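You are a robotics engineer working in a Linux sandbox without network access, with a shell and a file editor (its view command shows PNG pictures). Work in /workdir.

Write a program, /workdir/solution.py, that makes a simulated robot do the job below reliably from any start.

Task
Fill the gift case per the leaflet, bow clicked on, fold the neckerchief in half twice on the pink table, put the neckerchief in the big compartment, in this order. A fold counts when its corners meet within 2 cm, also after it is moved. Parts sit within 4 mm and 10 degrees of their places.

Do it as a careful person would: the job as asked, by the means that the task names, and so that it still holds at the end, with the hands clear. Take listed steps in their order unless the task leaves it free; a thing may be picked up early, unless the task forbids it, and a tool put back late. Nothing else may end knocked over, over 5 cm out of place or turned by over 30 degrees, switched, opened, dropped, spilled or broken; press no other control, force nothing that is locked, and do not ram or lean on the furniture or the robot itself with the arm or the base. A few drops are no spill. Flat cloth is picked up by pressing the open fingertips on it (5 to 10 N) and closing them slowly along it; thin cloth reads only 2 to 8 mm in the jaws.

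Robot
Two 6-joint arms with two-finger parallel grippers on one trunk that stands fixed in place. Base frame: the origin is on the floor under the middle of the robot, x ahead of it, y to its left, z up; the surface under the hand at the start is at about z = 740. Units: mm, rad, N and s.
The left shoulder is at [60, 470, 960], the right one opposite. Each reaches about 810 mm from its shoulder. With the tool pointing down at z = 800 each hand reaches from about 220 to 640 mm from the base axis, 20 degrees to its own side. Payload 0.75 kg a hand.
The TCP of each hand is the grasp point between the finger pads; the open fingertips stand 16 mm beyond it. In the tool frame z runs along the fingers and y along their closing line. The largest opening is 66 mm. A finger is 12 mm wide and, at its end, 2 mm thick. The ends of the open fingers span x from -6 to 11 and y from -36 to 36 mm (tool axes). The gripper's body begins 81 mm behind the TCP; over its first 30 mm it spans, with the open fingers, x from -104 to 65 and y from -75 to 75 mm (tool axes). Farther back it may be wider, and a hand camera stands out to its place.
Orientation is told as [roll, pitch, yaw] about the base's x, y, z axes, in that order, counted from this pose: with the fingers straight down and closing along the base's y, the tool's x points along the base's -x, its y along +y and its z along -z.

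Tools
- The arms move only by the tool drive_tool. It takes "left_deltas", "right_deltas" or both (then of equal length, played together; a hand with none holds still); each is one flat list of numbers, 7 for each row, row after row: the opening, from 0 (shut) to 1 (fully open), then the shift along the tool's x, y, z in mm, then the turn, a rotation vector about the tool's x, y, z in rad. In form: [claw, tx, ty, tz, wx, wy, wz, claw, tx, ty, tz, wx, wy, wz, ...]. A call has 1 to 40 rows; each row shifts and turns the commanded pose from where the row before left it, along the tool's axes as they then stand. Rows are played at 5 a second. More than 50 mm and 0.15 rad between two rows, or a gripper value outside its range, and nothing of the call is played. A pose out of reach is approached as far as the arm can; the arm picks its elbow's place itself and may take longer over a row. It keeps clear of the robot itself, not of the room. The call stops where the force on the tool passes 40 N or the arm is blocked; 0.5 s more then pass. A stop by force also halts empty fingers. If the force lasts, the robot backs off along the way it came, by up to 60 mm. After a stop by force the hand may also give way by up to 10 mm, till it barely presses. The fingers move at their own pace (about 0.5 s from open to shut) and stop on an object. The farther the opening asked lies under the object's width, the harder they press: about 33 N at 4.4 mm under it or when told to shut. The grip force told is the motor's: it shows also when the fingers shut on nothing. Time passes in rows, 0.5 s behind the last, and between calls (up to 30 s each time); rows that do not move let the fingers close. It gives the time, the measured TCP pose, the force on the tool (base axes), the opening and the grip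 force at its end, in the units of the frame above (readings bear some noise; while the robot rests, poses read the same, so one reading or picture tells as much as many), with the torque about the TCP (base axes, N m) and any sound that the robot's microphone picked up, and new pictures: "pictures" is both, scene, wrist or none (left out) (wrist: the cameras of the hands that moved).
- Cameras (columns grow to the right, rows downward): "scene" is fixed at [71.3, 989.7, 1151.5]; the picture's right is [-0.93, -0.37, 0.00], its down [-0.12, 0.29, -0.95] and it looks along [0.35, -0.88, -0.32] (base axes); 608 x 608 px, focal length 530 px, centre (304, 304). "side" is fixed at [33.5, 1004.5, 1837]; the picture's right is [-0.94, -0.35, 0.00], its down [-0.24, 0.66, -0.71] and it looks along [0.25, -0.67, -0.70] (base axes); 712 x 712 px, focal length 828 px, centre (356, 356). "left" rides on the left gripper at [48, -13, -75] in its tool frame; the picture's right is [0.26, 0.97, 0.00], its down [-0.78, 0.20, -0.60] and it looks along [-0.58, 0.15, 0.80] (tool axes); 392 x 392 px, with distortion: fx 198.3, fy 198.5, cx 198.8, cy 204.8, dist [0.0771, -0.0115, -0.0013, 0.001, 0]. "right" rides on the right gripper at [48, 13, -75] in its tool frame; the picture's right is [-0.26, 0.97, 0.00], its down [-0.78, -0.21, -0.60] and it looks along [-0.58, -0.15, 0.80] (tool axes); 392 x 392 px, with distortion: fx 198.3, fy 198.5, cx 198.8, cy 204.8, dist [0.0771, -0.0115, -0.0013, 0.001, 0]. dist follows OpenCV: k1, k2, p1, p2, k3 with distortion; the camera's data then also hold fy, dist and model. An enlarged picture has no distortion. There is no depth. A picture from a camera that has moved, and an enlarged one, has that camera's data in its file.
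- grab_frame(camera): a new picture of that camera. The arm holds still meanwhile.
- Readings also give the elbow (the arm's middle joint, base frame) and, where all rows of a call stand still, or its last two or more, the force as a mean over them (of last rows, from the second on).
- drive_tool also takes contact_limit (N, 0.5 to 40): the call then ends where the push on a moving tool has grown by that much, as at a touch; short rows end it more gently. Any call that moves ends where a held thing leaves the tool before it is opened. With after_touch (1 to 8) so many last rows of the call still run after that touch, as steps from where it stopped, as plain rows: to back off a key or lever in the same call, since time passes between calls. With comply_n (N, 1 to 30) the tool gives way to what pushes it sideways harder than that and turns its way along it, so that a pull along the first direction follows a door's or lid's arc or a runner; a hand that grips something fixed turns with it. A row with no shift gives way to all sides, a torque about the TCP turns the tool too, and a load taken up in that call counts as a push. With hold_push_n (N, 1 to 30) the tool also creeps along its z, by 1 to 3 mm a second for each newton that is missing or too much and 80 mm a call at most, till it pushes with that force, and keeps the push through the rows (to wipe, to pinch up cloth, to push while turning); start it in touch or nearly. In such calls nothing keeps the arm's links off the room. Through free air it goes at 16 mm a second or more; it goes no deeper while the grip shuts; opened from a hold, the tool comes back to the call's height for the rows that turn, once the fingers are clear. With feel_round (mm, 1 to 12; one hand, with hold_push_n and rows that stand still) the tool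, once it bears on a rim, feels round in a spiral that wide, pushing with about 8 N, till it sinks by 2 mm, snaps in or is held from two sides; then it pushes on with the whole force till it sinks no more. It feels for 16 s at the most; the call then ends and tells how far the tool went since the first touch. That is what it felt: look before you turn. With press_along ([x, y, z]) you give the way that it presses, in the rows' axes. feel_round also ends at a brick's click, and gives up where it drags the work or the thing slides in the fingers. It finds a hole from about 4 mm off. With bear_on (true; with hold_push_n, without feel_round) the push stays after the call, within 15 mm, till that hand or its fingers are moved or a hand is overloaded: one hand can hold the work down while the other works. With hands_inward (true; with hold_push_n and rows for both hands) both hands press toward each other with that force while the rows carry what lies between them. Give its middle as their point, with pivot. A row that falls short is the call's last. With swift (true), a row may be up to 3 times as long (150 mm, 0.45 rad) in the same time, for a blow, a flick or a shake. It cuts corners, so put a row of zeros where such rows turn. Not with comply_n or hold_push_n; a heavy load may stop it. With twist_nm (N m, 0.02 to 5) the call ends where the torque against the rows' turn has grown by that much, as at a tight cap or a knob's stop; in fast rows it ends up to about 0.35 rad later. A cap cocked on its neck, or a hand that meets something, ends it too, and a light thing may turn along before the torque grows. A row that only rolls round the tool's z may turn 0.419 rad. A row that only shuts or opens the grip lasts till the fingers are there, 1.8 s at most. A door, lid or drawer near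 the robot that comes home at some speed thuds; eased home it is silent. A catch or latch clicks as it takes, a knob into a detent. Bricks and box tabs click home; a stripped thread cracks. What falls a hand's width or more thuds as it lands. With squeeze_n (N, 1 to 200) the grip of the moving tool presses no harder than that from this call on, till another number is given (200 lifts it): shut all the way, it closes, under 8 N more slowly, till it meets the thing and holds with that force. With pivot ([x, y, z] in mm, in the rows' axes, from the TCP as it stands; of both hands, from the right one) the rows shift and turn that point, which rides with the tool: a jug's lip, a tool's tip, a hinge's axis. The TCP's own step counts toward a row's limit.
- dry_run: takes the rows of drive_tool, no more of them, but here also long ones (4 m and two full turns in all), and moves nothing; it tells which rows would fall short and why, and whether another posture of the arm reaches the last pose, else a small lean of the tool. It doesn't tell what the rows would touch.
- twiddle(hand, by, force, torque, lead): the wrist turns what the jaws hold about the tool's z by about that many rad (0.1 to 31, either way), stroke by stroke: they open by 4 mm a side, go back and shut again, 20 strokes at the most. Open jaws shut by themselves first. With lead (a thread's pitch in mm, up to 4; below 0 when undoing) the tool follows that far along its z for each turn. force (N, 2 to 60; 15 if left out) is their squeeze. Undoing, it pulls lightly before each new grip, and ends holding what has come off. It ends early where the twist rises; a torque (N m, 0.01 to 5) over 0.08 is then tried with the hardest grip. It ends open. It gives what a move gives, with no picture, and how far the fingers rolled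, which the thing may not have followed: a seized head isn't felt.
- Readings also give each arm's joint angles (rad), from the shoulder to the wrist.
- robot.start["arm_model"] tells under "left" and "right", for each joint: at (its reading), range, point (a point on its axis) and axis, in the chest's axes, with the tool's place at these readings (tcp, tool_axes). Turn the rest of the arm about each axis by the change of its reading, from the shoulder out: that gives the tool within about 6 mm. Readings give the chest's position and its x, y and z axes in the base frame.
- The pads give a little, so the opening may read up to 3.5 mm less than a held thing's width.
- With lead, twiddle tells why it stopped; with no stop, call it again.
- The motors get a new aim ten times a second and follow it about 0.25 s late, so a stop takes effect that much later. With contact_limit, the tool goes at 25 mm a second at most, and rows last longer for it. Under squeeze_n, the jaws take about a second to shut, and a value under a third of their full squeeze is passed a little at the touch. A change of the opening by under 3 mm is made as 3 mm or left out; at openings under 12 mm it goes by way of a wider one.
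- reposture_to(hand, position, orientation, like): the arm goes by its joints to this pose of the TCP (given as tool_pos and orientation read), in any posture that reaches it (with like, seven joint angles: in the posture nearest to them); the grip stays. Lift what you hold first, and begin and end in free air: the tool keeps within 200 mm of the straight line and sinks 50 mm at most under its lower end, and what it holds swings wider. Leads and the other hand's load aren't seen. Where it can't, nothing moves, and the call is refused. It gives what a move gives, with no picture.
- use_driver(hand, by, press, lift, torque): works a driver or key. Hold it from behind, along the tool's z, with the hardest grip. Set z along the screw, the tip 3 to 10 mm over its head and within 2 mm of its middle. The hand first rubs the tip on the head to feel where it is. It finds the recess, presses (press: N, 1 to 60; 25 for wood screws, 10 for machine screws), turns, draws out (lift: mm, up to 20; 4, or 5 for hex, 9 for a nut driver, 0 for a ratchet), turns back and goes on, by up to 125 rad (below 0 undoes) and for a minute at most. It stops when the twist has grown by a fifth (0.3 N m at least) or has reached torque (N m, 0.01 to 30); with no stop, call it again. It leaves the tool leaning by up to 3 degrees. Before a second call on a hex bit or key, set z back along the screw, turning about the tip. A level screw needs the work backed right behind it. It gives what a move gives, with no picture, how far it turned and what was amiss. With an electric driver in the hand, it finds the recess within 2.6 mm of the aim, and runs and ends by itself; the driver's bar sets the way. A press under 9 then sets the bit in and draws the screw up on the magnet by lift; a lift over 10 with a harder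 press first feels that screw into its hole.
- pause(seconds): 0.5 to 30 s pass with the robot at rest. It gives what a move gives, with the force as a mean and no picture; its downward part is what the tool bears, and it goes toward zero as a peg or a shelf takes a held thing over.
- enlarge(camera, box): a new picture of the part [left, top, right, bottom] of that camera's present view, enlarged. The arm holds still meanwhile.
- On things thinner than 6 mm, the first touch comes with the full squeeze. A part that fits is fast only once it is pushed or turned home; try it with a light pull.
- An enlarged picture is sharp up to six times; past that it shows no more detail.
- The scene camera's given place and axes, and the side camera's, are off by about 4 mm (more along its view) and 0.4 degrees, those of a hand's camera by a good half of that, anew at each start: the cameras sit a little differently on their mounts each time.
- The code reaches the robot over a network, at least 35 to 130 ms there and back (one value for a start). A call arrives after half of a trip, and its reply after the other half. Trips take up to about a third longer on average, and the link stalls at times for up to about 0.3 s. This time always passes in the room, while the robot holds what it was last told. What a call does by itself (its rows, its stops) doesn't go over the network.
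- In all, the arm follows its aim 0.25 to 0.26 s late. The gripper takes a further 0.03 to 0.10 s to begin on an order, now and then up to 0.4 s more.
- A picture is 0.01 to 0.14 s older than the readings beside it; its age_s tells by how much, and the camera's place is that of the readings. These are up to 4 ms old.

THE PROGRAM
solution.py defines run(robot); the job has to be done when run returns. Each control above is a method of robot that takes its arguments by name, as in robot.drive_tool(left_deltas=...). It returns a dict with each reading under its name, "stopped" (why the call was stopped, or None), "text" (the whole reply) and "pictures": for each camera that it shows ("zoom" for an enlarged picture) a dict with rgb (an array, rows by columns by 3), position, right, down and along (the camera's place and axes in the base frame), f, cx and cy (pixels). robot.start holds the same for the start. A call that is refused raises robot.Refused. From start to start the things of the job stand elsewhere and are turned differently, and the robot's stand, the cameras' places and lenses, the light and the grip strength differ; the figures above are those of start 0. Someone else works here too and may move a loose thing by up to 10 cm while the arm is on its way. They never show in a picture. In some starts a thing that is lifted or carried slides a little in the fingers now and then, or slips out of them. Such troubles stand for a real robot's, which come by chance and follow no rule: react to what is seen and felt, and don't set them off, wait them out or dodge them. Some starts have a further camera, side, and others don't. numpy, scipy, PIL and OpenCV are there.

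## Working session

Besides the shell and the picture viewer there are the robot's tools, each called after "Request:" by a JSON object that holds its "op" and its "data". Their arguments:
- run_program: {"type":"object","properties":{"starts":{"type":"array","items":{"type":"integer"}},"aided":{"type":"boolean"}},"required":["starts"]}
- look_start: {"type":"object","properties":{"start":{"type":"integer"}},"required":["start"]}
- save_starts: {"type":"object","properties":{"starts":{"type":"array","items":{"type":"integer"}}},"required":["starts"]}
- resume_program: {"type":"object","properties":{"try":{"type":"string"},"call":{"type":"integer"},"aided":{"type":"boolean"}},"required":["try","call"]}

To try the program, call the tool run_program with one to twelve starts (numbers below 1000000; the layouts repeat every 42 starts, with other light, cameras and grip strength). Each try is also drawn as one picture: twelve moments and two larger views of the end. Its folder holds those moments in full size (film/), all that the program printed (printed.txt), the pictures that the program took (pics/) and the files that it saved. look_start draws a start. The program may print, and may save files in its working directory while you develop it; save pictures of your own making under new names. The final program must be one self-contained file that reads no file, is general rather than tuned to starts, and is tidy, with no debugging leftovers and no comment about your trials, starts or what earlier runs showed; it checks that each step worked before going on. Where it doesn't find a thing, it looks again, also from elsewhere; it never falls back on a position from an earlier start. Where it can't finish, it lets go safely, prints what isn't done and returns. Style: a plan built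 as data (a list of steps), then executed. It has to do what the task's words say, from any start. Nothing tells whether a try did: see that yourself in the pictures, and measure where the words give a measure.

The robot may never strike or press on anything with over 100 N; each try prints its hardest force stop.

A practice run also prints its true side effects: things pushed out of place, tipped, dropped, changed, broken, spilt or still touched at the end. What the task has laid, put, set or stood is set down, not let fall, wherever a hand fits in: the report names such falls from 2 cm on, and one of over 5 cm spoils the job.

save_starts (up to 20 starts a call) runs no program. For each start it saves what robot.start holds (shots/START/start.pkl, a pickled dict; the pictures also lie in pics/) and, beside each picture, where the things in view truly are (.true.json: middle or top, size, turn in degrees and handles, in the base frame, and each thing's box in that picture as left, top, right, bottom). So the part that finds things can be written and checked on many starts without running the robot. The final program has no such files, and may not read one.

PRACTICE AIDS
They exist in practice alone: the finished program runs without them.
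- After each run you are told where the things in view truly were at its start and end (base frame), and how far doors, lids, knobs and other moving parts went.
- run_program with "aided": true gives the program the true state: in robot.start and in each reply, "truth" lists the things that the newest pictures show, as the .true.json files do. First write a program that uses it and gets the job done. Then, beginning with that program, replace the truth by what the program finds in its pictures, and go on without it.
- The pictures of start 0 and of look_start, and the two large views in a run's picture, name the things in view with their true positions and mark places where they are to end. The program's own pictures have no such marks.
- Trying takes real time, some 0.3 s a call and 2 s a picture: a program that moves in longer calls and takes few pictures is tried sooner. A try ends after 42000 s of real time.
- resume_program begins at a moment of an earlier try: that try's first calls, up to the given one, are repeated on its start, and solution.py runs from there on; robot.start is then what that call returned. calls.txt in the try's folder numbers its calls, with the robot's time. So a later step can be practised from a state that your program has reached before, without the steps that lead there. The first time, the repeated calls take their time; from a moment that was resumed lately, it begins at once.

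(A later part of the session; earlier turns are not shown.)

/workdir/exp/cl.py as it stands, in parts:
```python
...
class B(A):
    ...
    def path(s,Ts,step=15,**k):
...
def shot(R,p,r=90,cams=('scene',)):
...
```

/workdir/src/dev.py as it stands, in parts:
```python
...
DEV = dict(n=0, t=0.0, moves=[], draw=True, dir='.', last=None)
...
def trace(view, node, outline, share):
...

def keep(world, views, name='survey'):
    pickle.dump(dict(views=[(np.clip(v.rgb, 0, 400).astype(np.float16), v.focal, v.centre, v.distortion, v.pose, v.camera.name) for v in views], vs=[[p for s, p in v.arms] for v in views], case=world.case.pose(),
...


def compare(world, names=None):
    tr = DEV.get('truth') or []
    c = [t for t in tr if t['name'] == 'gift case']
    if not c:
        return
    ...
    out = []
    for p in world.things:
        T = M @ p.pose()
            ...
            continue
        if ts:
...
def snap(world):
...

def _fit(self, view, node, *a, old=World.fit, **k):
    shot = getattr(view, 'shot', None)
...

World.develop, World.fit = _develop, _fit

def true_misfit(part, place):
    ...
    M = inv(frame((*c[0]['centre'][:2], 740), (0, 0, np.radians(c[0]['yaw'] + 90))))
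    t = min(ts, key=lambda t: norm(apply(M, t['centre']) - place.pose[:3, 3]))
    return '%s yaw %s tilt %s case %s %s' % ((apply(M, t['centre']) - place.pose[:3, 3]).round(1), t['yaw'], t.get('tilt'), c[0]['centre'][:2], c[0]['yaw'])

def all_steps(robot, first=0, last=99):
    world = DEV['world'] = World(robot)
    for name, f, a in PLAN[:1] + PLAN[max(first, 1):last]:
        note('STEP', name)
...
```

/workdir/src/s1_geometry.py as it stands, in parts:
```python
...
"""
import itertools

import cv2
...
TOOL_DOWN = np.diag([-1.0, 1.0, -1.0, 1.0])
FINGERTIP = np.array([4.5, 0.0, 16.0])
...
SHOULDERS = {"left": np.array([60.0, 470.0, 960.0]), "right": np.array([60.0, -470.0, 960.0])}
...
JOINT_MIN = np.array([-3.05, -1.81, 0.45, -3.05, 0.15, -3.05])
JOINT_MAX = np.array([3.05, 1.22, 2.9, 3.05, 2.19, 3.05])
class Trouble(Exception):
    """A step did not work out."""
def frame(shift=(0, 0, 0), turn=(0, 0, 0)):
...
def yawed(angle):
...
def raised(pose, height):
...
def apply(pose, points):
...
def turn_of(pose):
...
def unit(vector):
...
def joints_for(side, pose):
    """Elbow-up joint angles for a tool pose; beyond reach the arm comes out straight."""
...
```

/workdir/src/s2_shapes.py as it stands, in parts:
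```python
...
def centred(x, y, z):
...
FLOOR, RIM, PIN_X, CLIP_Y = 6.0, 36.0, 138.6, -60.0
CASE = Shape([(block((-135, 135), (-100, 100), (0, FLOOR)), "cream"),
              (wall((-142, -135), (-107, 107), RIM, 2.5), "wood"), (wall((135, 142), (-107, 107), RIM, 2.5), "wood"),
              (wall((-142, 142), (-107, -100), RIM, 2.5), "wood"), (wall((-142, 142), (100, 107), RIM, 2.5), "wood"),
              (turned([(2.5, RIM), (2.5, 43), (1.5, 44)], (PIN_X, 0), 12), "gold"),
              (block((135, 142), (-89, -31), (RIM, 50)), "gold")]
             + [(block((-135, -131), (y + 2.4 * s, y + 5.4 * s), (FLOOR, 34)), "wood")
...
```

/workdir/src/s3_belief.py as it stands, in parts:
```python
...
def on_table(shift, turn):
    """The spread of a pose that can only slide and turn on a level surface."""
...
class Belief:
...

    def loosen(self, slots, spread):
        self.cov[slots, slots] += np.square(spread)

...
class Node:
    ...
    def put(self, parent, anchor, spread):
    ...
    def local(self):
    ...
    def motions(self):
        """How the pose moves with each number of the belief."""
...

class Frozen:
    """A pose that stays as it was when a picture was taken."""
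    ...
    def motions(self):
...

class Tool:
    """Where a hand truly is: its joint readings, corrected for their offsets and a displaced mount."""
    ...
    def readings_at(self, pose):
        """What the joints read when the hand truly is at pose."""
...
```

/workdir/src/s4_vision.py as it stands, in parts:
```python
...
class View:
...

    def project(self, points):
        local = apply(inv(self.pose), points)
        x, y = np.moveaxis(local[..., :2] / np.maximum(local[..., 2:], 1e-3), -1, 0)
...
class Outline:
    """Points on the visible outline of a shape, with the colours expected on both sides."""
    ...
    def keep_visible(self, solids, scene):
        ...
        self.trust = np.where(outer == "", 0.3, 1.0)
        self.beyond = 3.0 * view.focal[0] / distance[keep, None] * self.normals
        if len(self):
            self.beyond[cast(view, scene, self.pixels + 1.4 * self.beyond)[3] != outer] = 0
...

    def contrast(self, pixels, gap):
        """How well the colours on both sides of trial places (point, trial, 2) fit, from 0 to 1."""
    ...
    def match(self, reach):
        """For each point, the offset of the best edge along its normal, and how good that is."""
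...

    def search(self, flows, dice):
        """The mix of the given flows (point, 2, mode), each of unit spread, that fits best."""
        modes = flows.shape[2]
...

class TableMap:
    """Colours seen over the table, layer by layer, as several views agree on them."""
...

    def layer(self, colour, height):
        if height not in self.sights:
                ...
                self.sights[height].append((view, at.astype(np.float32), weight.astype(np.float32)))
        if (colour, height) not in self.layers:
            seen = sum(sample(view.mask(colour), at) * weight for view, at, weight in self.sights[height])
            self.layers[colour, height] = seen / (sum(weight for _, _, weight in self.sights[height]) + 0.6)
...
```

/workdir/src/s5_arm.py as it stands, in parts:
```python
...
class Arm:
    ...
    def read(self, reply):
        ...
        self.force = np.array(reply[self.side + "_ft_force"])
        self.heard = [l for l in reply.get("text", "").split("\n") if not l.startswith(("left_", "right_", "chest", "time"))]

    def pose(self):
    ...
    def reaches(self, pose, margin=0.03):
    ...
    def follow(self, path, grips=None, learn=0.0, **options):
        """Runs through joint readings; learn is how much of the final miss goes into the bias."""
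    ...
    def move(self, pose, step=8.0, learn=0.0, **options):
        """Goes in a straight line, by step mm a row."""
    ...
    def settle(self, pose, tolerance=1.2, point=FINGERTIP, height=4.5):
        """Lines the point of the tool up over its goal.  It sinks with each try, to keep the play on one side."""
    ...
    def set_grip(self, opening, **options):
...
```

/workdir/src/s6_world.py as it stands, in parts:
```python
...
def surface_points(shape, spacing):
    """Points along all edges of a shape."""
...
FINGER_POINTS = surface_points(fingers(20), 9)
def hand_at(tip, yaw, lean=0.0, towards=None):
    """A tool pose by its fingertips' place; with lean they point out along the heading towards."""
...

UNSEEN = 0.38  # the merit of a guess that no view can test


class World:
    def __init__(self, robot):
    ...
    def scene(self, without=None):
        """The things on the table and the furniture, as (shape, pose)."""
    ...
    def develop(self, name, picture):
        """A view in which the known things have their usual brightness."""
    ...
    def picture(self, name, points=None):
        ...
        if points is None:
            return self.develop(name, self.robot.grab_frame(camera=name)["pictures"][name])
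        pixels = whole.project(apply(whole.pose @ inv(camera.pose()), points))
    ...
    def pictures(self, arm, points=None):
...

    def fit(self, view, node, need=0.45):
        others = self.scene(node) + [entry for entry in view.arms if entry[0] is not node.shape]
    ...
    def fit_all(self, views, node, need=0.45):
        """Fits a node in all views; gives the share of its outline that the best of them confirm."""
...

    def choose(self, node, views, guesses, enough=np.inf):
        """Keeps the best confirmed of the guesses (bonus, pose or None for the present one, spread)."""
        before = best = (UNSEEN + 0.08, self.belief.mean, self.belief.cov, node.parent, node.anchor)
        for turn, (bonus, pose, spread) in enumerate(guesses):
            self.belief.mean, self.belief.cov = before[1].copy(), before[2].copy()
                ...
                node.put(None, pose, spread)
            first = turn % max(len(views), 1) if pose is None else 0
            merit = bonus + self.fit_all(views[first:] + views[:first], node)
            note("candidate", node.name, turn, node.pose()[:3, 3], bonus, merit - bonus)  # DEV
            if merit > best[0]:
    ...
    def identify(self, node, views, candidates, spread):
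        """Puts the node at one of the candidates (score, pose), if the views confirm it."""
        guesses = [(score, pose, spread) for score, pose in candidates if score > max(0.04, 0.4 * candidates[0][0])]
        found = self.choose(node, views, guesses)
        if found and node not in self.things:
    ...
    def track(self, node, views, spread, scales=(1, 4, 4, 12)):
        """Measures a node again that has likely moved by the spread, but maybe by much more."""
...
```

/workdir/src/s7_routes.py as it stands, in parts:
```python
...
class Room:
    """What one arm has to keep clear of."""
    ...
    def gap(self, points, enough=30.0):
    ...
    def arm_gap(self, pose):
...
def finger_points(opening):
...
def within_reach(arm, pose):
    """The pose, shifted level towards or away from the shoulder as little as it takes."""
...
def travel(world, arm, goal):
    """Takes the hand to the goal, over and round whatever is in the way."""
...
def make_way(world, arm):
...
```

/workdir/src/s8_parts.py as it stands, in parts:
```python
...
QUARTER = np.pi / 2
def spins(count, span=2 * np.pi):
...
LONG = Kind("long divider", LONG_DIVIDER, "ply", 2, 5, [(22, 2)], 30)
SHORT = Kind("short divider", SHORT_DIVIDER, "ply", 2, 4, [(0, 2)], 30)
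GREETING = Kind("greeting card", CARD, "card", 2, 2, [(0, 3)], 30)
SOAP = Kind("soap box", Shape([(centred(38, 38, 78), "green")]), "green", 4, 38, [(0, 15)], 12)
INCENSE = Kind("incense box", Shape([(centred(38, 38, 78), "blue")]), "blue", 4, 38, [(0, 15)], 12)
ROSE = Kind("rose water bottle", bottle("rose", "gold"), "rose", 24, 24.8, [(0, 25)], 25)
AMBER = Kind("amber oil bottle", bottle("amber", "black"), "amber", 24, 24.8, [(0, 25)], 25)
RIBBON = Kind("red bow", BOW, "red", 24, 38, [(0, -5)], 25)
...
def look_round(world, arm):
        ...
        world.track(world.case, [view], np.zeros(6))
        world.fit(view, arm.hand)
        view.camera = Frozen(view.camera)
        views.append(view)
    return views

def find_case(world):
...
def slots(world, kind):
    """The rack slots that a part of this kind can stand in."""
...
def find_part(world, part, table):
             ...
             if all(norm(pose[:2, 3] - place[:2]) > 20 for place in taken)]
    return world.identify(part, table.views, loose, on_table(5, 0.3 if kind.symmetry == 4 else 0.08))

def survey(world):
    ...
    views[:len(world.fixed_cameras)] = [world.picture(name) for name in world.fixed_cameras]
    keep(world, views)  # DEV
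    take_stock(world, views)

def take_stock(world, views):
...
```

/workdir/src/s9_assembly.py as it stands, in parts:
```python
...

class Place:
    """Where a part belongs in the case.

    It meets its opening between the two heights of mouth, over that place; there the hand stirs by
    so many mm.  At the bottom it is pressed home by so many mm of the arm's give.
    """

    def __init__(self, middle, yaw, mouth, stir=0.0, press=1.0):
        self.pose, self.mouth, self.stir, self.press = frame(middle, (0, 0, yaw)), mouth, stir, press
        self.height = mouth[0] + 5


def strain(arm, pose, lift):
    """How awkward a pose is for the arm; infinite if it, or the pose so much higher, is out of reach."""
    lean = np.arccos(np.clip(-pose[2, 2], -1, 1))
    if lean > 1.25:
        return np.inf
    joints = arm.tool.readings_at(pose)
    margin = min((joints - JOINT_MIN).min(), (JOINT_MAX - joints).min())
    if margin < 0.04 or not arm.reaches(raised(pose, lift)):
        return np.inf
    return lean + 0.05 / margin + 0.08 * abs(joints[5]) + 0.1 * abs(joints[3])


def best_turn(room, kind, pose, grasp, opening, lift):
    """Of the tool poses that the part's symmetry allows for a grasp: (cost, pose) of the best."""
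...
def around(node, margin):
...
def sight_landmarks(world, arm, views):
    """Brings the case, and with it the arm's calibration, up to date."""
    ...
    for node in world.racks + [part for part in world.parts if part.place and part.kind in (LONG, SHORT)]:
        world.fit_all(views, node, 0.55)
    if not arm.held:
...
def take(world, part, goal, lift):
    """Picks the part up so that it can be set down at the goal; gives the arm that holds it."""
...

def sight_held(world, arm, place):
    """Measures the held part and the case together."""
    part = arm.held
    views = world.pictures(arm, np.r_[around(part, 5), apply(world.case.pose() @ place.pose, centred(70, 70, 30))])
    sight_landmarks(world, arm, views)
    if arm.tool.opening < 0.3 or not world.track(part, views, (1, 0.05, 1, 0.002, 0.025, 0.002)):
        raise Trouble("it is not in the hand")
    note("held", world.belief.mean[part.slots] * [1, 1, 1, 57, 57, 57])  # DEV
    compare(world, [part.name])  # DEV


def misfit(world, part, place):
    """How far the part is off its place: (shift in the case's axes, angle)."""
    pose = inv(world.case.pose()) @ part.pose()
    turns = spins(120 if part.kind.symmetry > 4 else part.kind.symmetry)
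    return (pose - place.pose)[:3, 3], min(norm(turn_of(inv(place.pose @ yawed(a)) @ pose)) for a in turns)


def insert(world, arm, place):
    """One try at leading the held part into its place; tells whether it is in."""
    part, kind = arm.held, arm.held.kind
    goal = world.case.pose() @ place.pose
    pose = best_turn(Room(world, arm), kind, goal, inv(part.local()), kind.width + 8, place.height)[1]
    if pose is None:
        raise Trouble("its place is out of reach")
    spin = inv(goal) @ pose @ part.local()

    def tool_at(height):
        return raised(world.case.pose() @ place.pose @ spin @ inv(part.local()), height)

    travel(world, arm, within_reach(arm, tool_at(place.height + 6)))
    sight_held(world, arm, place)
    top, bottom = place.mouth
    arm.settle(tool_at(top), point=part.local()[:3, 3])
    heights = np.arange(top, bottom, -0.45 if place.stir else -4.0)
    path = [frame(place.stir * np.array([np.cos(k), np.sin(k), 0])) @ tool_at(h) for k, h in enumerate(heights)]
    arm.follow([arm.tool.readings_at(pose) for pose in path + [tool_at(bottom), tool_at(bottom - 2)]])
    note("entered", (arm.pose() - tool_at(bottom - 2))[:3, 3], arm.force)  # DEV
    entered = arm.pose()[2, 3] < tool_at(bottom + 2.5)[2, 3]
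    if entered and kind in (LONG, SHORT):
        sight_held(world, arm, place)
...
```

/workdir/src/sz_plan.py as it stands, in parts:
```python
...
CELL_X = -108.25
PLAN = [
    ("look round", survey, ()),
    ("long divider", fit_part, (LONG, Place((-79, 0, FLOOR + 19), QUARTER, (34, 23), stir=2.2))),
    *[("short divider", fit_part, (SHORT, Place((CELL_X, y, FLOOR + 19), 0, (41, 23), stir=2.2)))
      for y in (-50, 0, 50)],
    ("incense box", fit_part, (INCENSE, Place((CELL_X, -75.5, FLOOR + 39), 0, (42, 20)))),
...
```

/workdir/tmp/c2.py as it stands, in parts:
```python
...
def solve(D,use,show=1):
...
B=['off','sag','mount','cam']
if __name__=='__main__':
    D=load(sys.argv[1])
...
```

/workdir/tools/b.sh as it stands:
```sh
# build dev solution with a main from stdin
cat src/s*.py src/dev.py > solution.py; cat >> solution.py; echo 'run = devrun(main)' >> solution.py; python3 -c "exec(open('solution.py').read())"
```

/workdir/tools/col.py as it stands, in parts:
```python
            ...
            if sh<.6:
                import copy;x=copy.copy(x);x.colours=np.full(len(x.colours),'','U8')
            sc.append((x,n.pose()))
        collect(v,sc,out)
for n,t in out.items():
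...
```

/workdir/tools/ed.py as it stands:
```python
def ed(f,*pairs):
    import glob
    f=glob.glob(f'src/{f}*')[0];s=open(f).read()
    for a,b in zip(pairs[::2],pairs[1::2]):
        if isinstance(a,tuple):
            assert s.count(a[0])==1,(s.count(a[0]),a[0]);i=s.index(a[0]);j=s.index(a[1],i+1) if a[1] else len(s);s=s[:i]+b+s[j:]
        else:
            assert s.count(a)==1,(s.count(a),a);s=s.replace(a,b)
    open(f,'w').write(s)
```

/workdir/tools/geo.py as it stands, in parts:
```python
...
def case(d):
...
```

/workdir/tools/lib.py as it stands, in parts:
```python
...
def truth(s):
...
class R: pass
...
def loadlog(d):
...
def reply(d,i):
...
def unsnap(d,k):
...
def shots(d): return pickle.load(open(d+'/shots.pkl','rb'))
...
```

View /workdir/tmp/m.png

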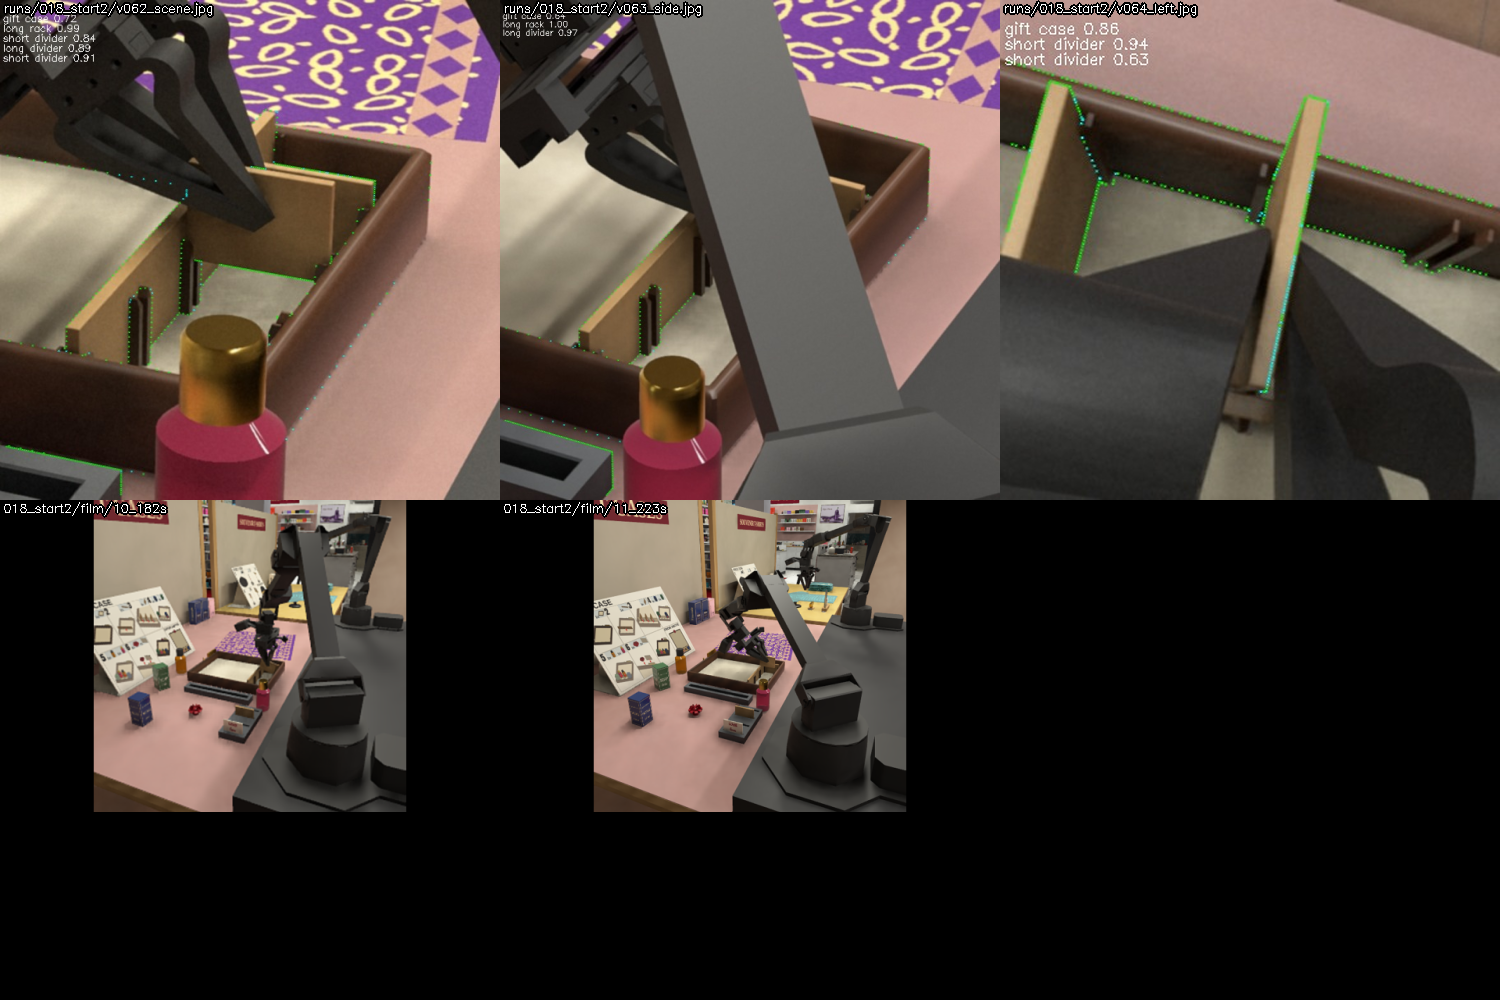

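```bash
cd /workdir; cat > tmp/b.py <<'E'
exec(open('tools/lib.py').read())
d='runs/018_start0';w=unsnap(d,shots(d)[-1]['state']);p=[p for p in w.parts if p.kind is GREETING][0];pl=PLAN[9][2][1];a=w.arms['left'];room=Room(w,a,[p],parked=True)
for t in range(40,75,5):
  g=frame((0,0,3),(0,np.radians(-t),0))@TOOL_DOWN@frame(-FINGERTIP)
  for nm,P,lift in(('goal',w.case.pose()@pl.pose,22),('start',p.pose(),25)):
    for an in spins(2):
        o=P@yawed(an)@g;q=a.tool.readings_at(o)
        if (q>JOINT_MIN-.1).all() and (q<JOINT_MAX+.1).all() and q[2]>.3: print(t,nm,np.degrees(q).round(),'%.1f'%strain(a,o,lift),'%.0f %.0f'%(room.gap(apply(o,finger_points(10))),room.arm_gap(o)))
print(np.degrees(w.belief.mean[:6]))
E
python3 tmp/b.py; grep -E 'candidate (long rack|soap)' runs/018_start1/out.txt | head -8
```

```text
40 start [-15.  32. 114. -11.  75. 169.] 1.5 9 30
45 goal [-34.  71.  27. -43.  61.  69.] inf 6 30
45 start [-52.  19. 165. 131.  50. 172.] inf 8 -3
45 start [-15.  35. 110. -11.  80. 170.] 1.6 8 30
50 goal [-33.  69.  35. -52.  57.  77.] inf 6 30
50 start [-57.  26. 166. 130.  58. 165.] inf 8 -6
50 start [-14.  39. 107. -12.  85. 170.] 1.8 8 30
55 goal [-32.  68.  40. -60.  55.  85.] inf 6 24
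55 start [-62.  33. 166. 127.  66. 159.] inf 8 -7
55 start [-14.  42. 103. -12.  90. 170.] 1.9 8 29
60 goal [-31.  68.  43. -68.  55.  93.] inf 5 15
60 start [-67.  40. 165. 122.  73. 153.] inf 7 -14
60 start [-14.  46. 100. -13.  95. 171.] 2.0 7 19
65 goal [-30.  69.  45. -76.  56. 100.] inf 5 7
65 start [-72.  46. 163. 118.  78. 148.] inf 7 -21
65 start [-13.  49.  97. -13. 100. 171.] 2.1 7 10
70 goal [-30.  70.  46. -83.  57. 106.] inf 5 5
70 start [-76.  53. 161. 112.  82. 144.] inf 7 -34
70 start [-13.  53.  94. -13. 104. 171.] 2.2 7 -0
[-0.12 -0.12  0.35  0.1  -1.45  1.94]
53 candidate long rack 0 [426.4 178.7 740. ] 0.31 0.81
53 candidate long rack 1 [394.7 178.5 740. ] 0.26 0.71
53 candidate long rack 2 [428.4 178.7 740. ] 0.25 0.80
53 candidate long rack 3 [362.8 178.3 740. ] 0.23 0.79
53 candidate soap box 0 [651.1 391.5 779. ] 0.48 0.51
53 candidate soap box 1 [650.3 396.4 779. ] 0.30 0.55
53 candidate soap box 2 [650.5 390.3 779. ] 0.24 0.51
```

```bash
cd /workdir; cat > tmp/b.py <<'E'
exec(open('tools/lib.py').read())
for drag in (0,20,35):
  for gx,gz in((0,3),(10,3),(14,6)):
    o=[]
    for t in range(20,61,5):
        P=hand_at((553.6-.8*drag,-15+gx+.6*drag,797+gz),-QUARTER,np.radians(t));q=joints_for('left',P);o.append('%3.0f/%2.0f'%(np.degrees(1.22-q[1]),np.degrees(q[2]-.45)))
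    print(drag,gx,gz,*o)
E
python3 tmp/b.py; d=runs/018_start1; python3 tools/mont.py tmp/m.png 4 392 $(ls $d/v*left.jpg | head -8)
```

```text
0 0 3  -5/-15  -6/-15  -6/-15  -7/-15  -5/-9   0/ 5   2/12   3/16   3/19
0 10 3  -5/-15  -5/-15  -6/-15  -7/-15   0/ 2   3/11   4/16   5/20   5/22
0 14 6  -5/-15  -5/-15  -6/-15  -7/-15   2/ 5   4/12   6/17   6/21   6/24
20 0 3  -5/-15  -5/-15  -2/-6   4/ 8   7/16   8/21   9/25   9/28   8/30
20 10 3  -5/-15  -5/-15   3/ 4   7/13   9/19  10/24  10/28  10/31  10/33
20 14 6  -4/-15  -5/-15   4/ 6   8/15  10/21  11/26  11/29  11/32  10/34
35 0 3  -5/-15   2/ 1   7/12  10/20  12/25  12/29  13/33  12/35  12/37
35 10 3  -3/-10   6/ 8  10/17  12/23  13/28  14/32  14/35  13/38  13/39
35 14 6   1/-4   7/10  11/18  13/24  14/29  15/33  15/36  14/39  13/40
```

View /workdir/tmp/m.png

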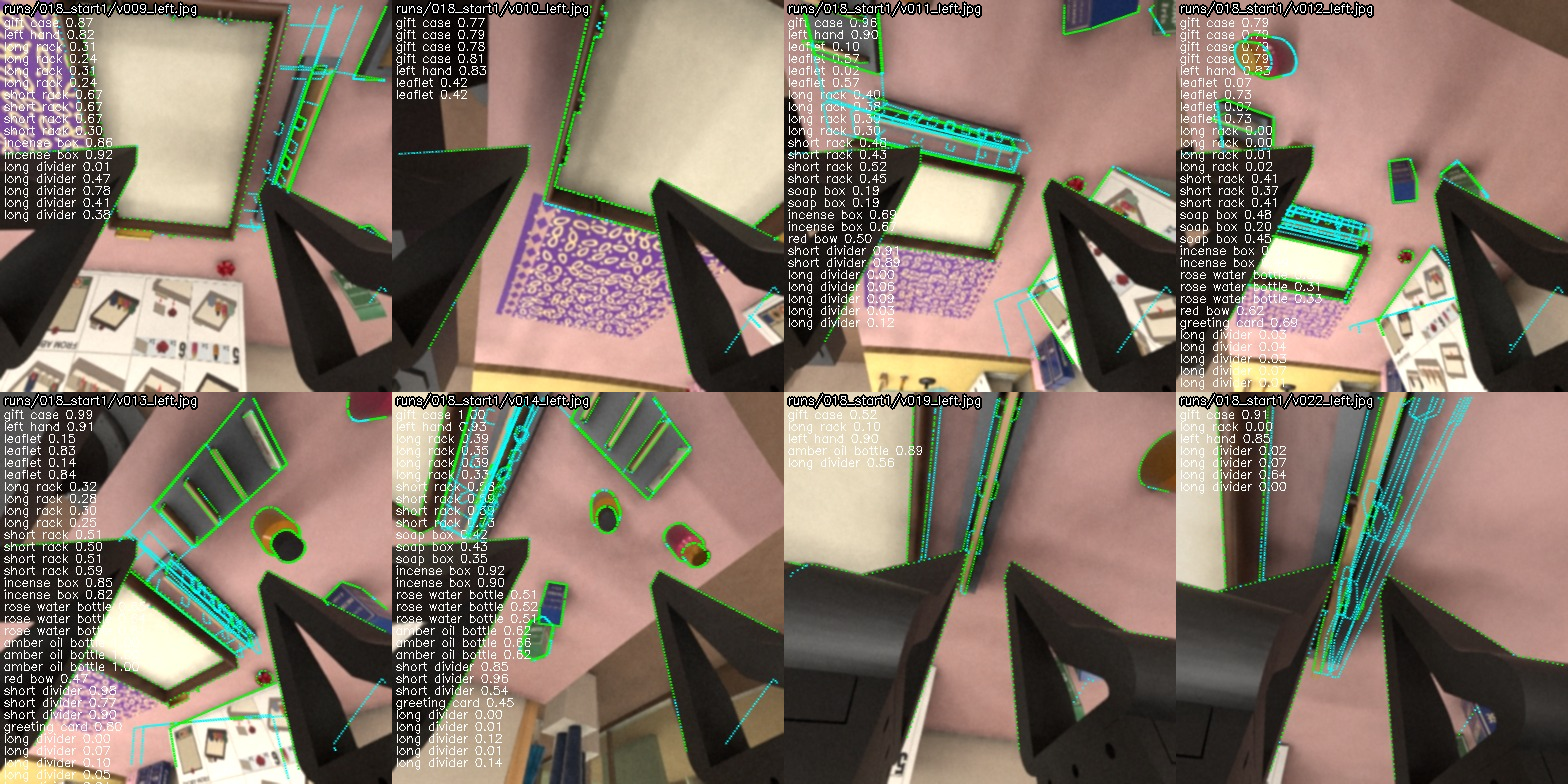

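```bash
cd /workdir; python3 - <<'E'
import sys;sys.path.insert(0,'tools')
from ed import ed
ed('s1','import itertools\n','import copy\nimport itertools\n')
ed('s3',('class Frozen:','class Tool:'),'','''    def loosen(self, slots, spread):
        self.cov[''','''    def clone(self, slots):
        order = np.r_[np.arange(len(self.mean)), slots]
        self.mean, self.cov = self.mean[order], self.cov[np.ix_(order, order)]
        return np.arange(len(order) - len(slots), len(order))

    def loosen(self, slots, spread):
        self.cov[''')
ed('s4','''    def project(self, points):
''','''    def keep(self):
        """Unties a hand camera's view from the arm, so that it stays of use when that moves on."""
        self.camera = copy.copy(self.camera)
        tool = self.camera.parent = copy.copy(self.camera.parent)
        tool.wobble = tool.belief.clone(tool.wobble)
        return self

    def project(self, points):
''',('\n    def search(self','class TableMap'),'''

def search(outlines, flows, dice):
    """The mix of the flows (for each outline: point, 2, mode), each of unit spread, that fits best."""
    slopes = [np.einsum("pi,pim->pm", outline.normals, flow) for outline, flow in zip(outlines, flows)]
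    weights = unit(np.array([outline.telling() + 1e-6 for outline in outlines])) ** 2
    squares, modes = np.linalg.eigh(sum(slope.T @ slope / len(slope) for slope in slopes))
    modes = modes[:, squares > 1.5][:, -8:]
    count = modes.shape[1]
    mean, root, best = np.zeros(count), np.eye(count) * 1.2, np.zeros((1, count))
    for _ in range(7 if squares[-1] > 4 else 0):
        trials = np.r_[best[:1], mean + dice.standard_normal((300, count)) @ root.T]
        blurs = [norm(slope @ modes @ root) / np.sqrt(len(slope)) for slope in slopes]
        scores = -0.006 * np.square(trials).sum(1)
        for outline, flow, blur, weight in zip(outlines, flows, blurs, weights):
            pixels = outline.pixels[:, None] + (flow @ modes @ trials.T).transpose(0, 2, 1)
            contrast = outline.contrast(pixels, 2.2) + outline.contrast(pixels, max(2.2, 0.5 * blur))
            scores += weight * outline.trust @ contrast / outline.trust.sum()
        best = trials[np.argsort(-scores)[:25]]
        mean, root = best[:8].mean(0), np.linalg.cholesky(np.cov(best.T) * 1.2 + 1e-6 * np.eye(count))
        if max(blurs) < 1.5:
            break
    return modes @ best[0]


def refine(outlines, flows, now, reach):
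    """Moves the outlines onto edges within reach: (mix of the flows, information, share of each that fits)."""
    matches, change = [outline.match(reach) for outline in outlines], now
    for scale in (reach, reach / 2, reach / 3, reach / 3):
        information, pull, shares = np.eye(len(now)), 0.0, []
        for outline, flow, (offsets, quality) in zip(outlines, flows, matches):
            slopes, noise = np.einsum("pi,pim->pm", outline.normals, flow), np.hypot(0.55, 0.25 * outline.scale)
            misses = offsets - slopes @ (change - now)
            shares.append(outline.trust @ ((quality > 0.25) & (abs(misses) < 2.5 * noise)) / outline.trust.sum())
            weights = quality * outline.trust / (1 + (misses / np.maximum(scale, noise)) ** 2) ** 2
            weights /= noise ** 2 * max(1.0, outline.trust.sum() / 40)
            information = information + slopes.T @ (weights[:, None] * slopes)
            pull = pull + slopes.T @ (weights * (offsets + slopes @ now))
        change = np.linalg.solve(information, pull)
    return change, information, np.array(shares)


UNSEEN = 0.36  # the share that is credited to an outline which no view shows


def fit(views, node, scene, dice, need):
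    """Fits the node's outline to all views at once; gives the share of it that they confirm.

    The belief takes the result over if that is as much as needed.
    """
    belief, share = node.belief, UNSEEN
    prior, certainty = belief.mean, 0.0
    for reach in (0, 6, 3, 2):
        outlines = []
        for view in views:
            view.pose = view.camera.pose()
            others = scene + [entry for entry in view.arms if entry[0] is not node.shape]
            outlines.append(Outline(view, node.shape, node.pose(), others, 400 if reach else 130))
        outlines = [outline for outline in outlines if len(outline) >= 8]
        if not outlines:
            share = 0.0 if reach else UNSEEN
            break
        views = [outline.view for outline in outlines]
        effect = np.vstack([node.motions() - view.camera.motions() for view in views])
        values, vectors = np.linalg.eigh(effect @ belief.cov @ effect.T)
        spreads = np.sqrt(np.maximum(values, 0) + 1e-10)
        effect = vectors.T @ effect / spreads[:, None]
        gain = belief.cov @ effect.T
        flows = [outline.flows() @ root for outline, root in zip(outlines, np.split(vectors * spreads, len(views)))]
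        if reach:
            change, information, shares = refine(outlines, flows, effect @ (belief.mean - prior), reach)
            certainty = gain @ (np.eye(len(change)) - inv(information)) @ gain.T
            weights = [outline.telling() for outline in outlines] * (0.4 + shares)
            share = (weights @ shares + 0.25 * UNSEEN) / (weights.sum() + 0.25)
        else:
            change = search(outlines, flows, dice)
        belief.mean = prior + gain @ change
    else:  # DEV
        [trace(o.view, node, o, s) for o, s in zip(outlines, shares)]  # DEV
    belief.mean, belief.cov = (belief.mean, belief.cov - certainty) if share >= need else (prior, belief.cov)
    for view in views:
        view.pose = view.camera.pose()
    return share


''','''        self.beyond = 3.0 * view.focal[0] / distance[keep, None] * self.normals
''','''        self.scale = view.focal[0] / distance[keep]
        self.beyond = 3.0 * self.scale[:, None] * self.normals
''','''    def contrast(self''','''    def telling(self):
        """How much this view can tell about the shape, from 0 to 1."""
        return min(1.0, self.trust.sum() / 50)

    def contrast(self''',
'''        if (colour, height) not in self.layers:
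''','''        if colour == "rack" and not bare:  # it is partly hidden by the dividers that stand in it
            return self.layer("rack", height, True) + self.layer("ply", height)
        if (colour, height) not in self.layers:
''','def layer(self, colour, height):','def layer(self, colour, height, bare=False):')
ed('s6','UNSEEN = 0.38  # the merit of a guess that no view can test\n\n\n','',('    def fit(self','    def choose'),'''    def fit(self, views, node, need=0.5):
        return fit(views, node, self.scene(node), self.dice, need)

''','''            first = turn % max(len(views), 1) if pose is None else 0
            merit = bonus + self.fit_all(views[first:] + views[:first], node)
            note("candidate", node.name, turn, node''','''            merit = bonus + self.fit(views, node, 0)
            note("candidate", node.name, node''','for turn, (bonus, pose, spread) in enumerate(guesses):','for bonus, pose, spread in guesses:',
'''        guesses = [(score, pose, spread) for score, pose in candidates if score > max(0.04, 0.4 * candidates[0][0])]
''','''        guesses = [(0.5 * score - 0.05, pose, spread) for score, pose in candidates
                   if score > max(0.04, 0.5 * candidates[0][0])]
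''')
ed('s8','''        world.fit(view, arm.hand)
        view.camera = Frozen(view.camera)
        views.append(view)
''','''        world.fit([view], arm.hand)
        views.append(view.keep())
''','    keep(world, views)  # DEV\n','',
'''    return world.identify(part, table.views, loose, on_table(5, 0.3 if kind.symmetry == 4 else 0.08))''',
'''    if kind.symmetry == 4:
        loose += [(score, pose @ yawed(np.pi / 4)) for score, pose in loose[:1]]
    return world.identify(part, table.views, loose, on_table(5, 0.3 if kind.symmetry == 4 else 0.08))''')
s=open('src/s9_assembly.py').read().replace('world.fit_all(','world.fit(');open('src/s9_assembly.py','w').write(s)
ed('dev',('def _fit(','World.develop, W'),'''def _fit(self, views, node, *a, old=World.fit, **k):
    for view in views:
        if hasattr(view, 'shot') and not view.shot['fits']:
            view.shot['state'] = snap(self)
    share = old(self, views, node, *a, **k)
    for view in views:
        if hasattr(view, 'shot'):
            view.shot['fits'].append((int(node.slots[0]), node.name, share))
    return share


''',('def keep(','def compare'),'')
E
cat > tools/tsurv.py <<'E'
# survey offline: python3 tools/tsurv.py [-n] rundirs   (-n: without side camera)
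exec(open('tools/lib.py').read())
DEV['draw']='-d' in sys.argv;_note=note
def note(*a):
    if a[0]!='candidate' or '-v' in sys.argv: _note(*a)
def goto(w,d,i):
    for n,k,r in loadlog(d)[goto.i:i]:
        for s,a in w.arms.items():
            if s+'_deltas' in k or k.get('hand')==s: a.read(r)
    goto.i=i
def offline_survey(d):
    r=R();r.start=reply(d,0)
    if '-n' in sys.argv: r.start['pictures'].pop('side',0)
    w=World(r);find_case(w);goto.i=0;V=[];F=[];DEV['truth']=truth(int(d.split('start')[1]))
    for i,(n,k,x) in enumerate(loadlog(d)):
        if F and n!='grab_frame': break
        if n=='grab_frame' and k['camera'] in w.cameras:
            goto(w,d,i);c=k['camera'];v=w.develop(c,reply(d,i)['pictures'][c])
            if c in w.arms: w.track(w.case,[v],np.zeros(6));w.fit([v],w.arms[c].hand);V.append(v.keep())
            else: F.append(v)
    t=time.time();take_stock(w,F+V);print('%.0fs'%(time.time()-t),(w.belief.mean[:12]*([1e3]*6+[1]*3+[1e3]*3)).round());return w
if __name__=='__main__':
  for d in sys.argv[1:]:
    if d[0]!='-': offline_survey(d)
E
python3 tools/tsurv.py runs/018_start[01] > tmp/o0 & python3 tools/tsurv.py runs/018_start[26] > tmp/o1; wait; cat tmp/o0 tmp/o1
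```

```text
0 ERR gift  [  0.   0. -25.] 0; leaflet @[679. -20. 740.] -0; long ra @[415. 202. 740.] -0; short r @[284. 316. 740.] 0; soap  [-0.2  1.4  0. ] 0; incen [0.6 1.5 0. ] 0; rose  [0.6 0.1 0. ] 0; amber [0.2 1.1 0. ] 0; red b [1.2 0.4 0. ] 0; short [-0.1  0.2  0. ] 0; short [-0.3  0.3  0. ] -0; short [-0.1  0.5  0. ] 0; greet [-0.5  1.   0. ] -0; long  [0.1 0.7 0. ] -0 MISSING []
26s [  2.   7.  -4.   2. -18.  37.  -3.  -4.   1.   5.  -4.   0.]
0 ERR gift  [  0.  -0. -25.] 0; leaflet @[707. -14. 740.] 1; long ra @[415. 202. 740.] -0; short r @[284. 316. 740.] 0; soap  [1.5 0.1 0. ] 0; incen [1.2 1.  0. ] 0; rose  [-0.1  1.2  0. ] 0; amber [-0.4  0.4  0. ] 0; red b [ 0.6 -0.1  0. ] 0; short [-0.1  0.1  0. ] -0; short [-0.3  0.4  0. ] 0; short [-0.4  0.3  0. ] -0; greet [-0.2  1.   0. ] -0; long  [ 0.  -0.2  0. ] -0 MISSING []
26s [ 29.   1. -10. -87.  10.  24.   1.   5.   1.  -2.   4.   0.]
0 ERR gift  [ -0.   0. -25.] 0; leaflet @[688. 113. 740.] -1; long ra @[415. 202. 740.] -0; short r @[285. 315. 740.] 0; soap  [0.7 0.7 0. ] -1; incen [0.6 0.9 0. ] -1; rose  [-0.1  0.   0. ] 0; amber [ 0.7 -0.2  0. ] 0; red b [0.8 0.6 0. ] 0; short [-0.1  0.1  0. ] -0; short [0.2 0.3 0. ] 0; short [-0.3  0.2  0. ] -0; greet [0.  0.7 0. ] -0; long  [ 0.1 -0.3  0. ] 0 MISSING []
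23s [  1.  -2.  -4.  -1. -16. -45.  -4.  -5.   1.   4.   4.   0.]
0 ERR gift  [  0.  -0. -25.] 0; leaflet @[679. -59. 740.] 2; long ra @[415. 202. 740.] -0; short r @[284. 316. 740.] 0; soap  [0.2 1.5 0. ] -0; incen [0.6 0.2 0. ] 0; rose  [1.  0.7 0. ] 0; amber [0.4 0.7 0. ] 0; red b [0.6 1.1 0. ] 0; short [-0.4  0.5  0. ] -0; short [-0.1  0.3  0. ] 0; short [-0.2  0.6  0. ] 0; greet [-0.4  0.9  0. ] -0; long  [-0.2  0.   0. ] -0 MISSING []
27s [ 17.  -4. -15. -41. -45.  -2.  -5.   0.  -1.  -2.   9.   0.]
```

```bash
cd /workdir; python3 - <<'E'
import sys;sys.path.insert(0,'tools')
from ed import ed
ed('s9',('class Place:','def strain'),'''class Place:
    """Where a part belongs in the case, or rests in another holder.

    The way in leads through the given offsets from there, with the hand stirring by so many mm
    along x and y.  At the bottom the part is pressed home by so many mm of the arm's give.
    """

    def __init__(self, middle, yaw, way, stir=(0, 0), press=1.0, holder=None):
        self.local, self.way = frame(middle, (0, 0, yaw)), np.array(way, float)
        self.stir, self.press, self.holder, self.height = stir, press, holder, way[0][2] + 5

    def pose(self, world, offset=(0, 0, 0)):
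        return (self.holder or world.case).pose() @ frame(offset) @ self.local

    def offsets(self):
        pace = 0.5 if any(self.stir) else 4.0
        steps = np.vstack([np.linspace(a, b, int((a - b)[2] / pace) + 2)[1:] for a, b in zip(self.way, self.way[1:])])
        angles = np.arange(len(steps) - 2)
        steps[:-2, :2] += np.c_[np.cos(angles), np.sin(angles)] * self.stir
        return steps


''',('def sight_held(',None),'''def sight_held(world, arm, place):
    """Measures the held part and its place together."""
    part = arm.held
    views = world.pictures(arm, np.r_[around(part, 5), apply(place.pose(world), centred(70, 70, 30))])
    sight_landmarks(world, arm, views)
    if arm.tool.opening < 0.3 or not world.track(part, views, (1, 0.05, 1, 0.002, 0.025, 0.002)):
        raise Trouble("it is not in the hand")
    note("held", world.belief.mean[part.slots] * [1, 1, 1, 57, 57, 57])  # DEV
    compare(world, [part.name])  # DEV


def misfit(world, part, place):
    """How far the part is off its place: (shift in the place's axes, angle)."""
    pose = inv(place.pose(world)) @ part.pose()
    turns = spins(120 if part.kind.symmetry > 4 else part.kind.symmetry)
    return pose[:3, 3], min(norm(turn_of(yawed(angle) @ pose)) for angle in turns)


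def insert(world, arm, place):
    """One try at leading the held part into its place; tells whether it is in."""
    part, kind = arm.held, arm.held.kind
    pose = best_turn(Room(world, arm), kind, place.pose(world), inv(part.local()), kind.width + 8, place.height)[1]
    if pose is None:
        raise Trouble("its place is out of reach")
    spin = inv(place.pose(world)) @ pose @ part.local()

    def tool_at(*offset):
        return place.pose(world, offset) @ spin @ inv(part.local())

    def height():
        return misfit(world, part, place)[0][2]

    travel(world, arm, within_reach(arm, tool_at(0, 0, place.height + 6)))
    sight_held(world, arm, place)
    arm.settle(tool_at(*place.way[0]), point=part.local()[:3, 3])
    arm.follow([arm.tool.readings_at(tool_at(*offset)) for offset in place.offsets()])
    note("entered", (arm.pose() - tool_at(*place.way[-1]))[:3, 3], arm.force)  # DEV
    entered = height() < place.way[-1, 2] + 4.5
    if entered and kind in (LONG, SHORT):
        sight_held(world, arm, place)
        shift, angle = misfit(world, part, place)
        note("misfit", shift, np.degrees(angle))  # DEV
        entered = norm(shift[:2]) < 2.5 and shift[2] < place.way[-1, 2] + 5 and angle * part.shape.radius < 4
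    if entered:
        arm.move(tool_at(0, 0, -place.press), step=4)
        note("down", (arm.pose() - tool_at(0, 0, 0))[:3, 3], arm.force, arm.heard)  # DEV
        entered = height() < 3.5
    if not entered:
        note("RETRY", part.name)  # DEV
        arm.move(within_reach(arm, raised(arm.pose(), place.height - height())), step=5)
    return entered


def release(world, arm):
    """Opens the fingers and draws them up off the part."""
    part = arm.held
    part.put(None, part.pose(), (1.5, 1.5, 1.5, 0.02, 0.02, 0.02))
    arm.held = None
    arm.set_grip(part.kind.width + 9)
    height = apply(part.pose(), part.shape.points)[:, 2].max() + 15 - apply(arm.pose(), FINGER_POINTS)[:, 2].min()
    arm.move(within_reach(arm, raised(arm.pose(), height)))


def seat(world, arm, place):
    part = arm.held
    if not any(insert(world, arm, place) for _ in range(4)):
        raise Trouble("it does not go in")
    release(world, arm)
    views = world.pictures(arm, around(part, 30))
    sight_landmarks(world, arm, views)
    part.put(world.case, inv(world.case.pose()) @ part.pose(), np.zeros(6))
    seen = world.track(part, views, (1.5, 1.5, 1.5, 0.02, 0.02, 0.02))
    shift, angle = misfit(world, part, place)
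    note("SEATED", part.name[:5], seen, shift, np.degrees(angle), "true", true_misfit(part, place))  # DEV
    part.place = place


def fit_part(world, kind, place):
    part = next(p for p in world.parts if p.kind is kind and p.place is None)
    for _ in range(3):
        try:
            arm = take(world, part, place.pose(world), place.height)
            break
        except Trouble as trouble:
            note("TROUBLE", trouble)  # DEV
            if "moved" not in str(trouble) or part not in world.things:
                raise
    seat(world, arm, place)


def draw_case_near(world):
    """Where the clip is at the very end of the arm's reach, pulls the case up to 3 cm nearer."""
    card, case = next(part for part in world.parts if part.kind is GREETING), world.case.pose()
    arm = min(world.arms.values(), key=lambda a: norm(card.pose()[:3, 3] - SHOULDERS[a.side]))
    excess = norm((apply(case, (PIN_X, CLIP_Y, 0)) - arm.tool.mount.pose()[:3, 3])[:2]) - 655
    handle = np.array([-112, 103.5 * np.sign(SHOULDERS[arm.side][1]), 0])
    room, hull = Room(world, arm, [world.case], parked=True), surface_points(CASE, 15) + (0, 0, 10)
    pulls = [unit(handle) * length for length in (30, 24, 18, 12) if length < excess]
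    pulls = [pull for pull in pulls if room.gap(apply(case, hull + pull)) > 7]
    grasp = hand_at(handle + (0, 0, 22), 0)
    if not pulls or not arm.reaches(case @ grasp) or room.gap(apply(case @ grasp, finger_points(24))) < 4:
        return
    make_way(world, arm)
    arm.grip = 24
    travel(world, arm, raised(case @ grasp, 30))
    arm.settle(raised(case @ grasp, 20), 2.0)
    arm.move(case @ grasp)
    arm.set_grip(0, squeeze_n=30)
    arm.move(case @ frame(pulls[0]) @ inv(case) @ arm.pose(), step=4)
    world.case.anchor = world.case.anchor @ frame(pulls[0])
    arm.set_grip(18)
    arm.move(raised(arm.pose(), 60))
    world.track(world.case, world.pictures(arm, around(world.case, 20)), on_table(4, 0.03))
    note("PULLED", inv(case) @ world.case.pose()[:, 3], true_misfit(card, PLAN[-1][2][1]))  # DEV
''')
ed('sz',('PLAN = [',None),'''INTO_SLOTS = [(0, 0, 34), (0, 0, 21)]
ALONG_DIVIDER = [(-3, 0, 41), (-3, 0, 35), (1.4, 0, 33.5), (1.4, 0, 26), (0, 0, 21)]
INTO_CELL = [(0, 0, 42), (0, 0, 18)]
PLAN = [
    ("look round", survey, ()),
    ("draw the case near", draw_case_near, ()),
    ("long divider", fit_part, (LONG, Place((-79, 0, FLOOR + 19), QUARTER, INTO_SLOTS, (1.5, 2.5)))),
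    *[("short divider", fit_part, (SHORT, Place((CELL_X, y, FLOOR + 19), 0, ALONG_DIVIDER, (0, 1.3))))
      for y in (-50, 0, 50)],
    ("incense box", fit_part, (INCENSE, Place((CELL_X, -75.5, FLOOR + 39), 0, INTO_CELL))),
    ("soap box", fit_part, (SOAP, Place((CELL_X, 75.5, FLOOR + 39), 0, INTO_CELL))),
    ("amber oil bottle", fit_part, (AMBER, Place((CELL_X, -25, FLOOR + 45), 0, INTO_CELL))),
    ("rose water bottle", fit_part, (ROSE, Place((CELL_X, 25, FLOOR + 45), 0, INTO_CELL))),
    ("greeting card", fit_part,
     (GREETING, Place((PIN_X, CLIP_Y, RIM + 21), QUARTER, [(0, 0, 17), (0, 0, 7)], (1.5, 0), press=3))),
    ("bow", fit_part, (RIBBON, Place((PIN_X, 0, RIM + 12), 0, [(0, 0, 11), (0, 0, 2)], (1.5, 1.5), press=7))),
]
''')
ed('dev',"t['centre']) - place.pose[:3, 3]))","t['centre']) - place.local[:3, 3]))","- place.pose[:3, 3]).round","- place.local[:3, 3]).round",'PLAN[:1] + PLAN[max(first, 1):last]','PLAN[:2] + PLAN[max(first, 2):last]')
ed('s5','("left_", "right_", "chest", "time")','("left", "right", "chest", "time")')
E
sh tools/b.sh <<'E'
def main(robot): all_steps(robot,10)
E
```

```text
(no output)
```

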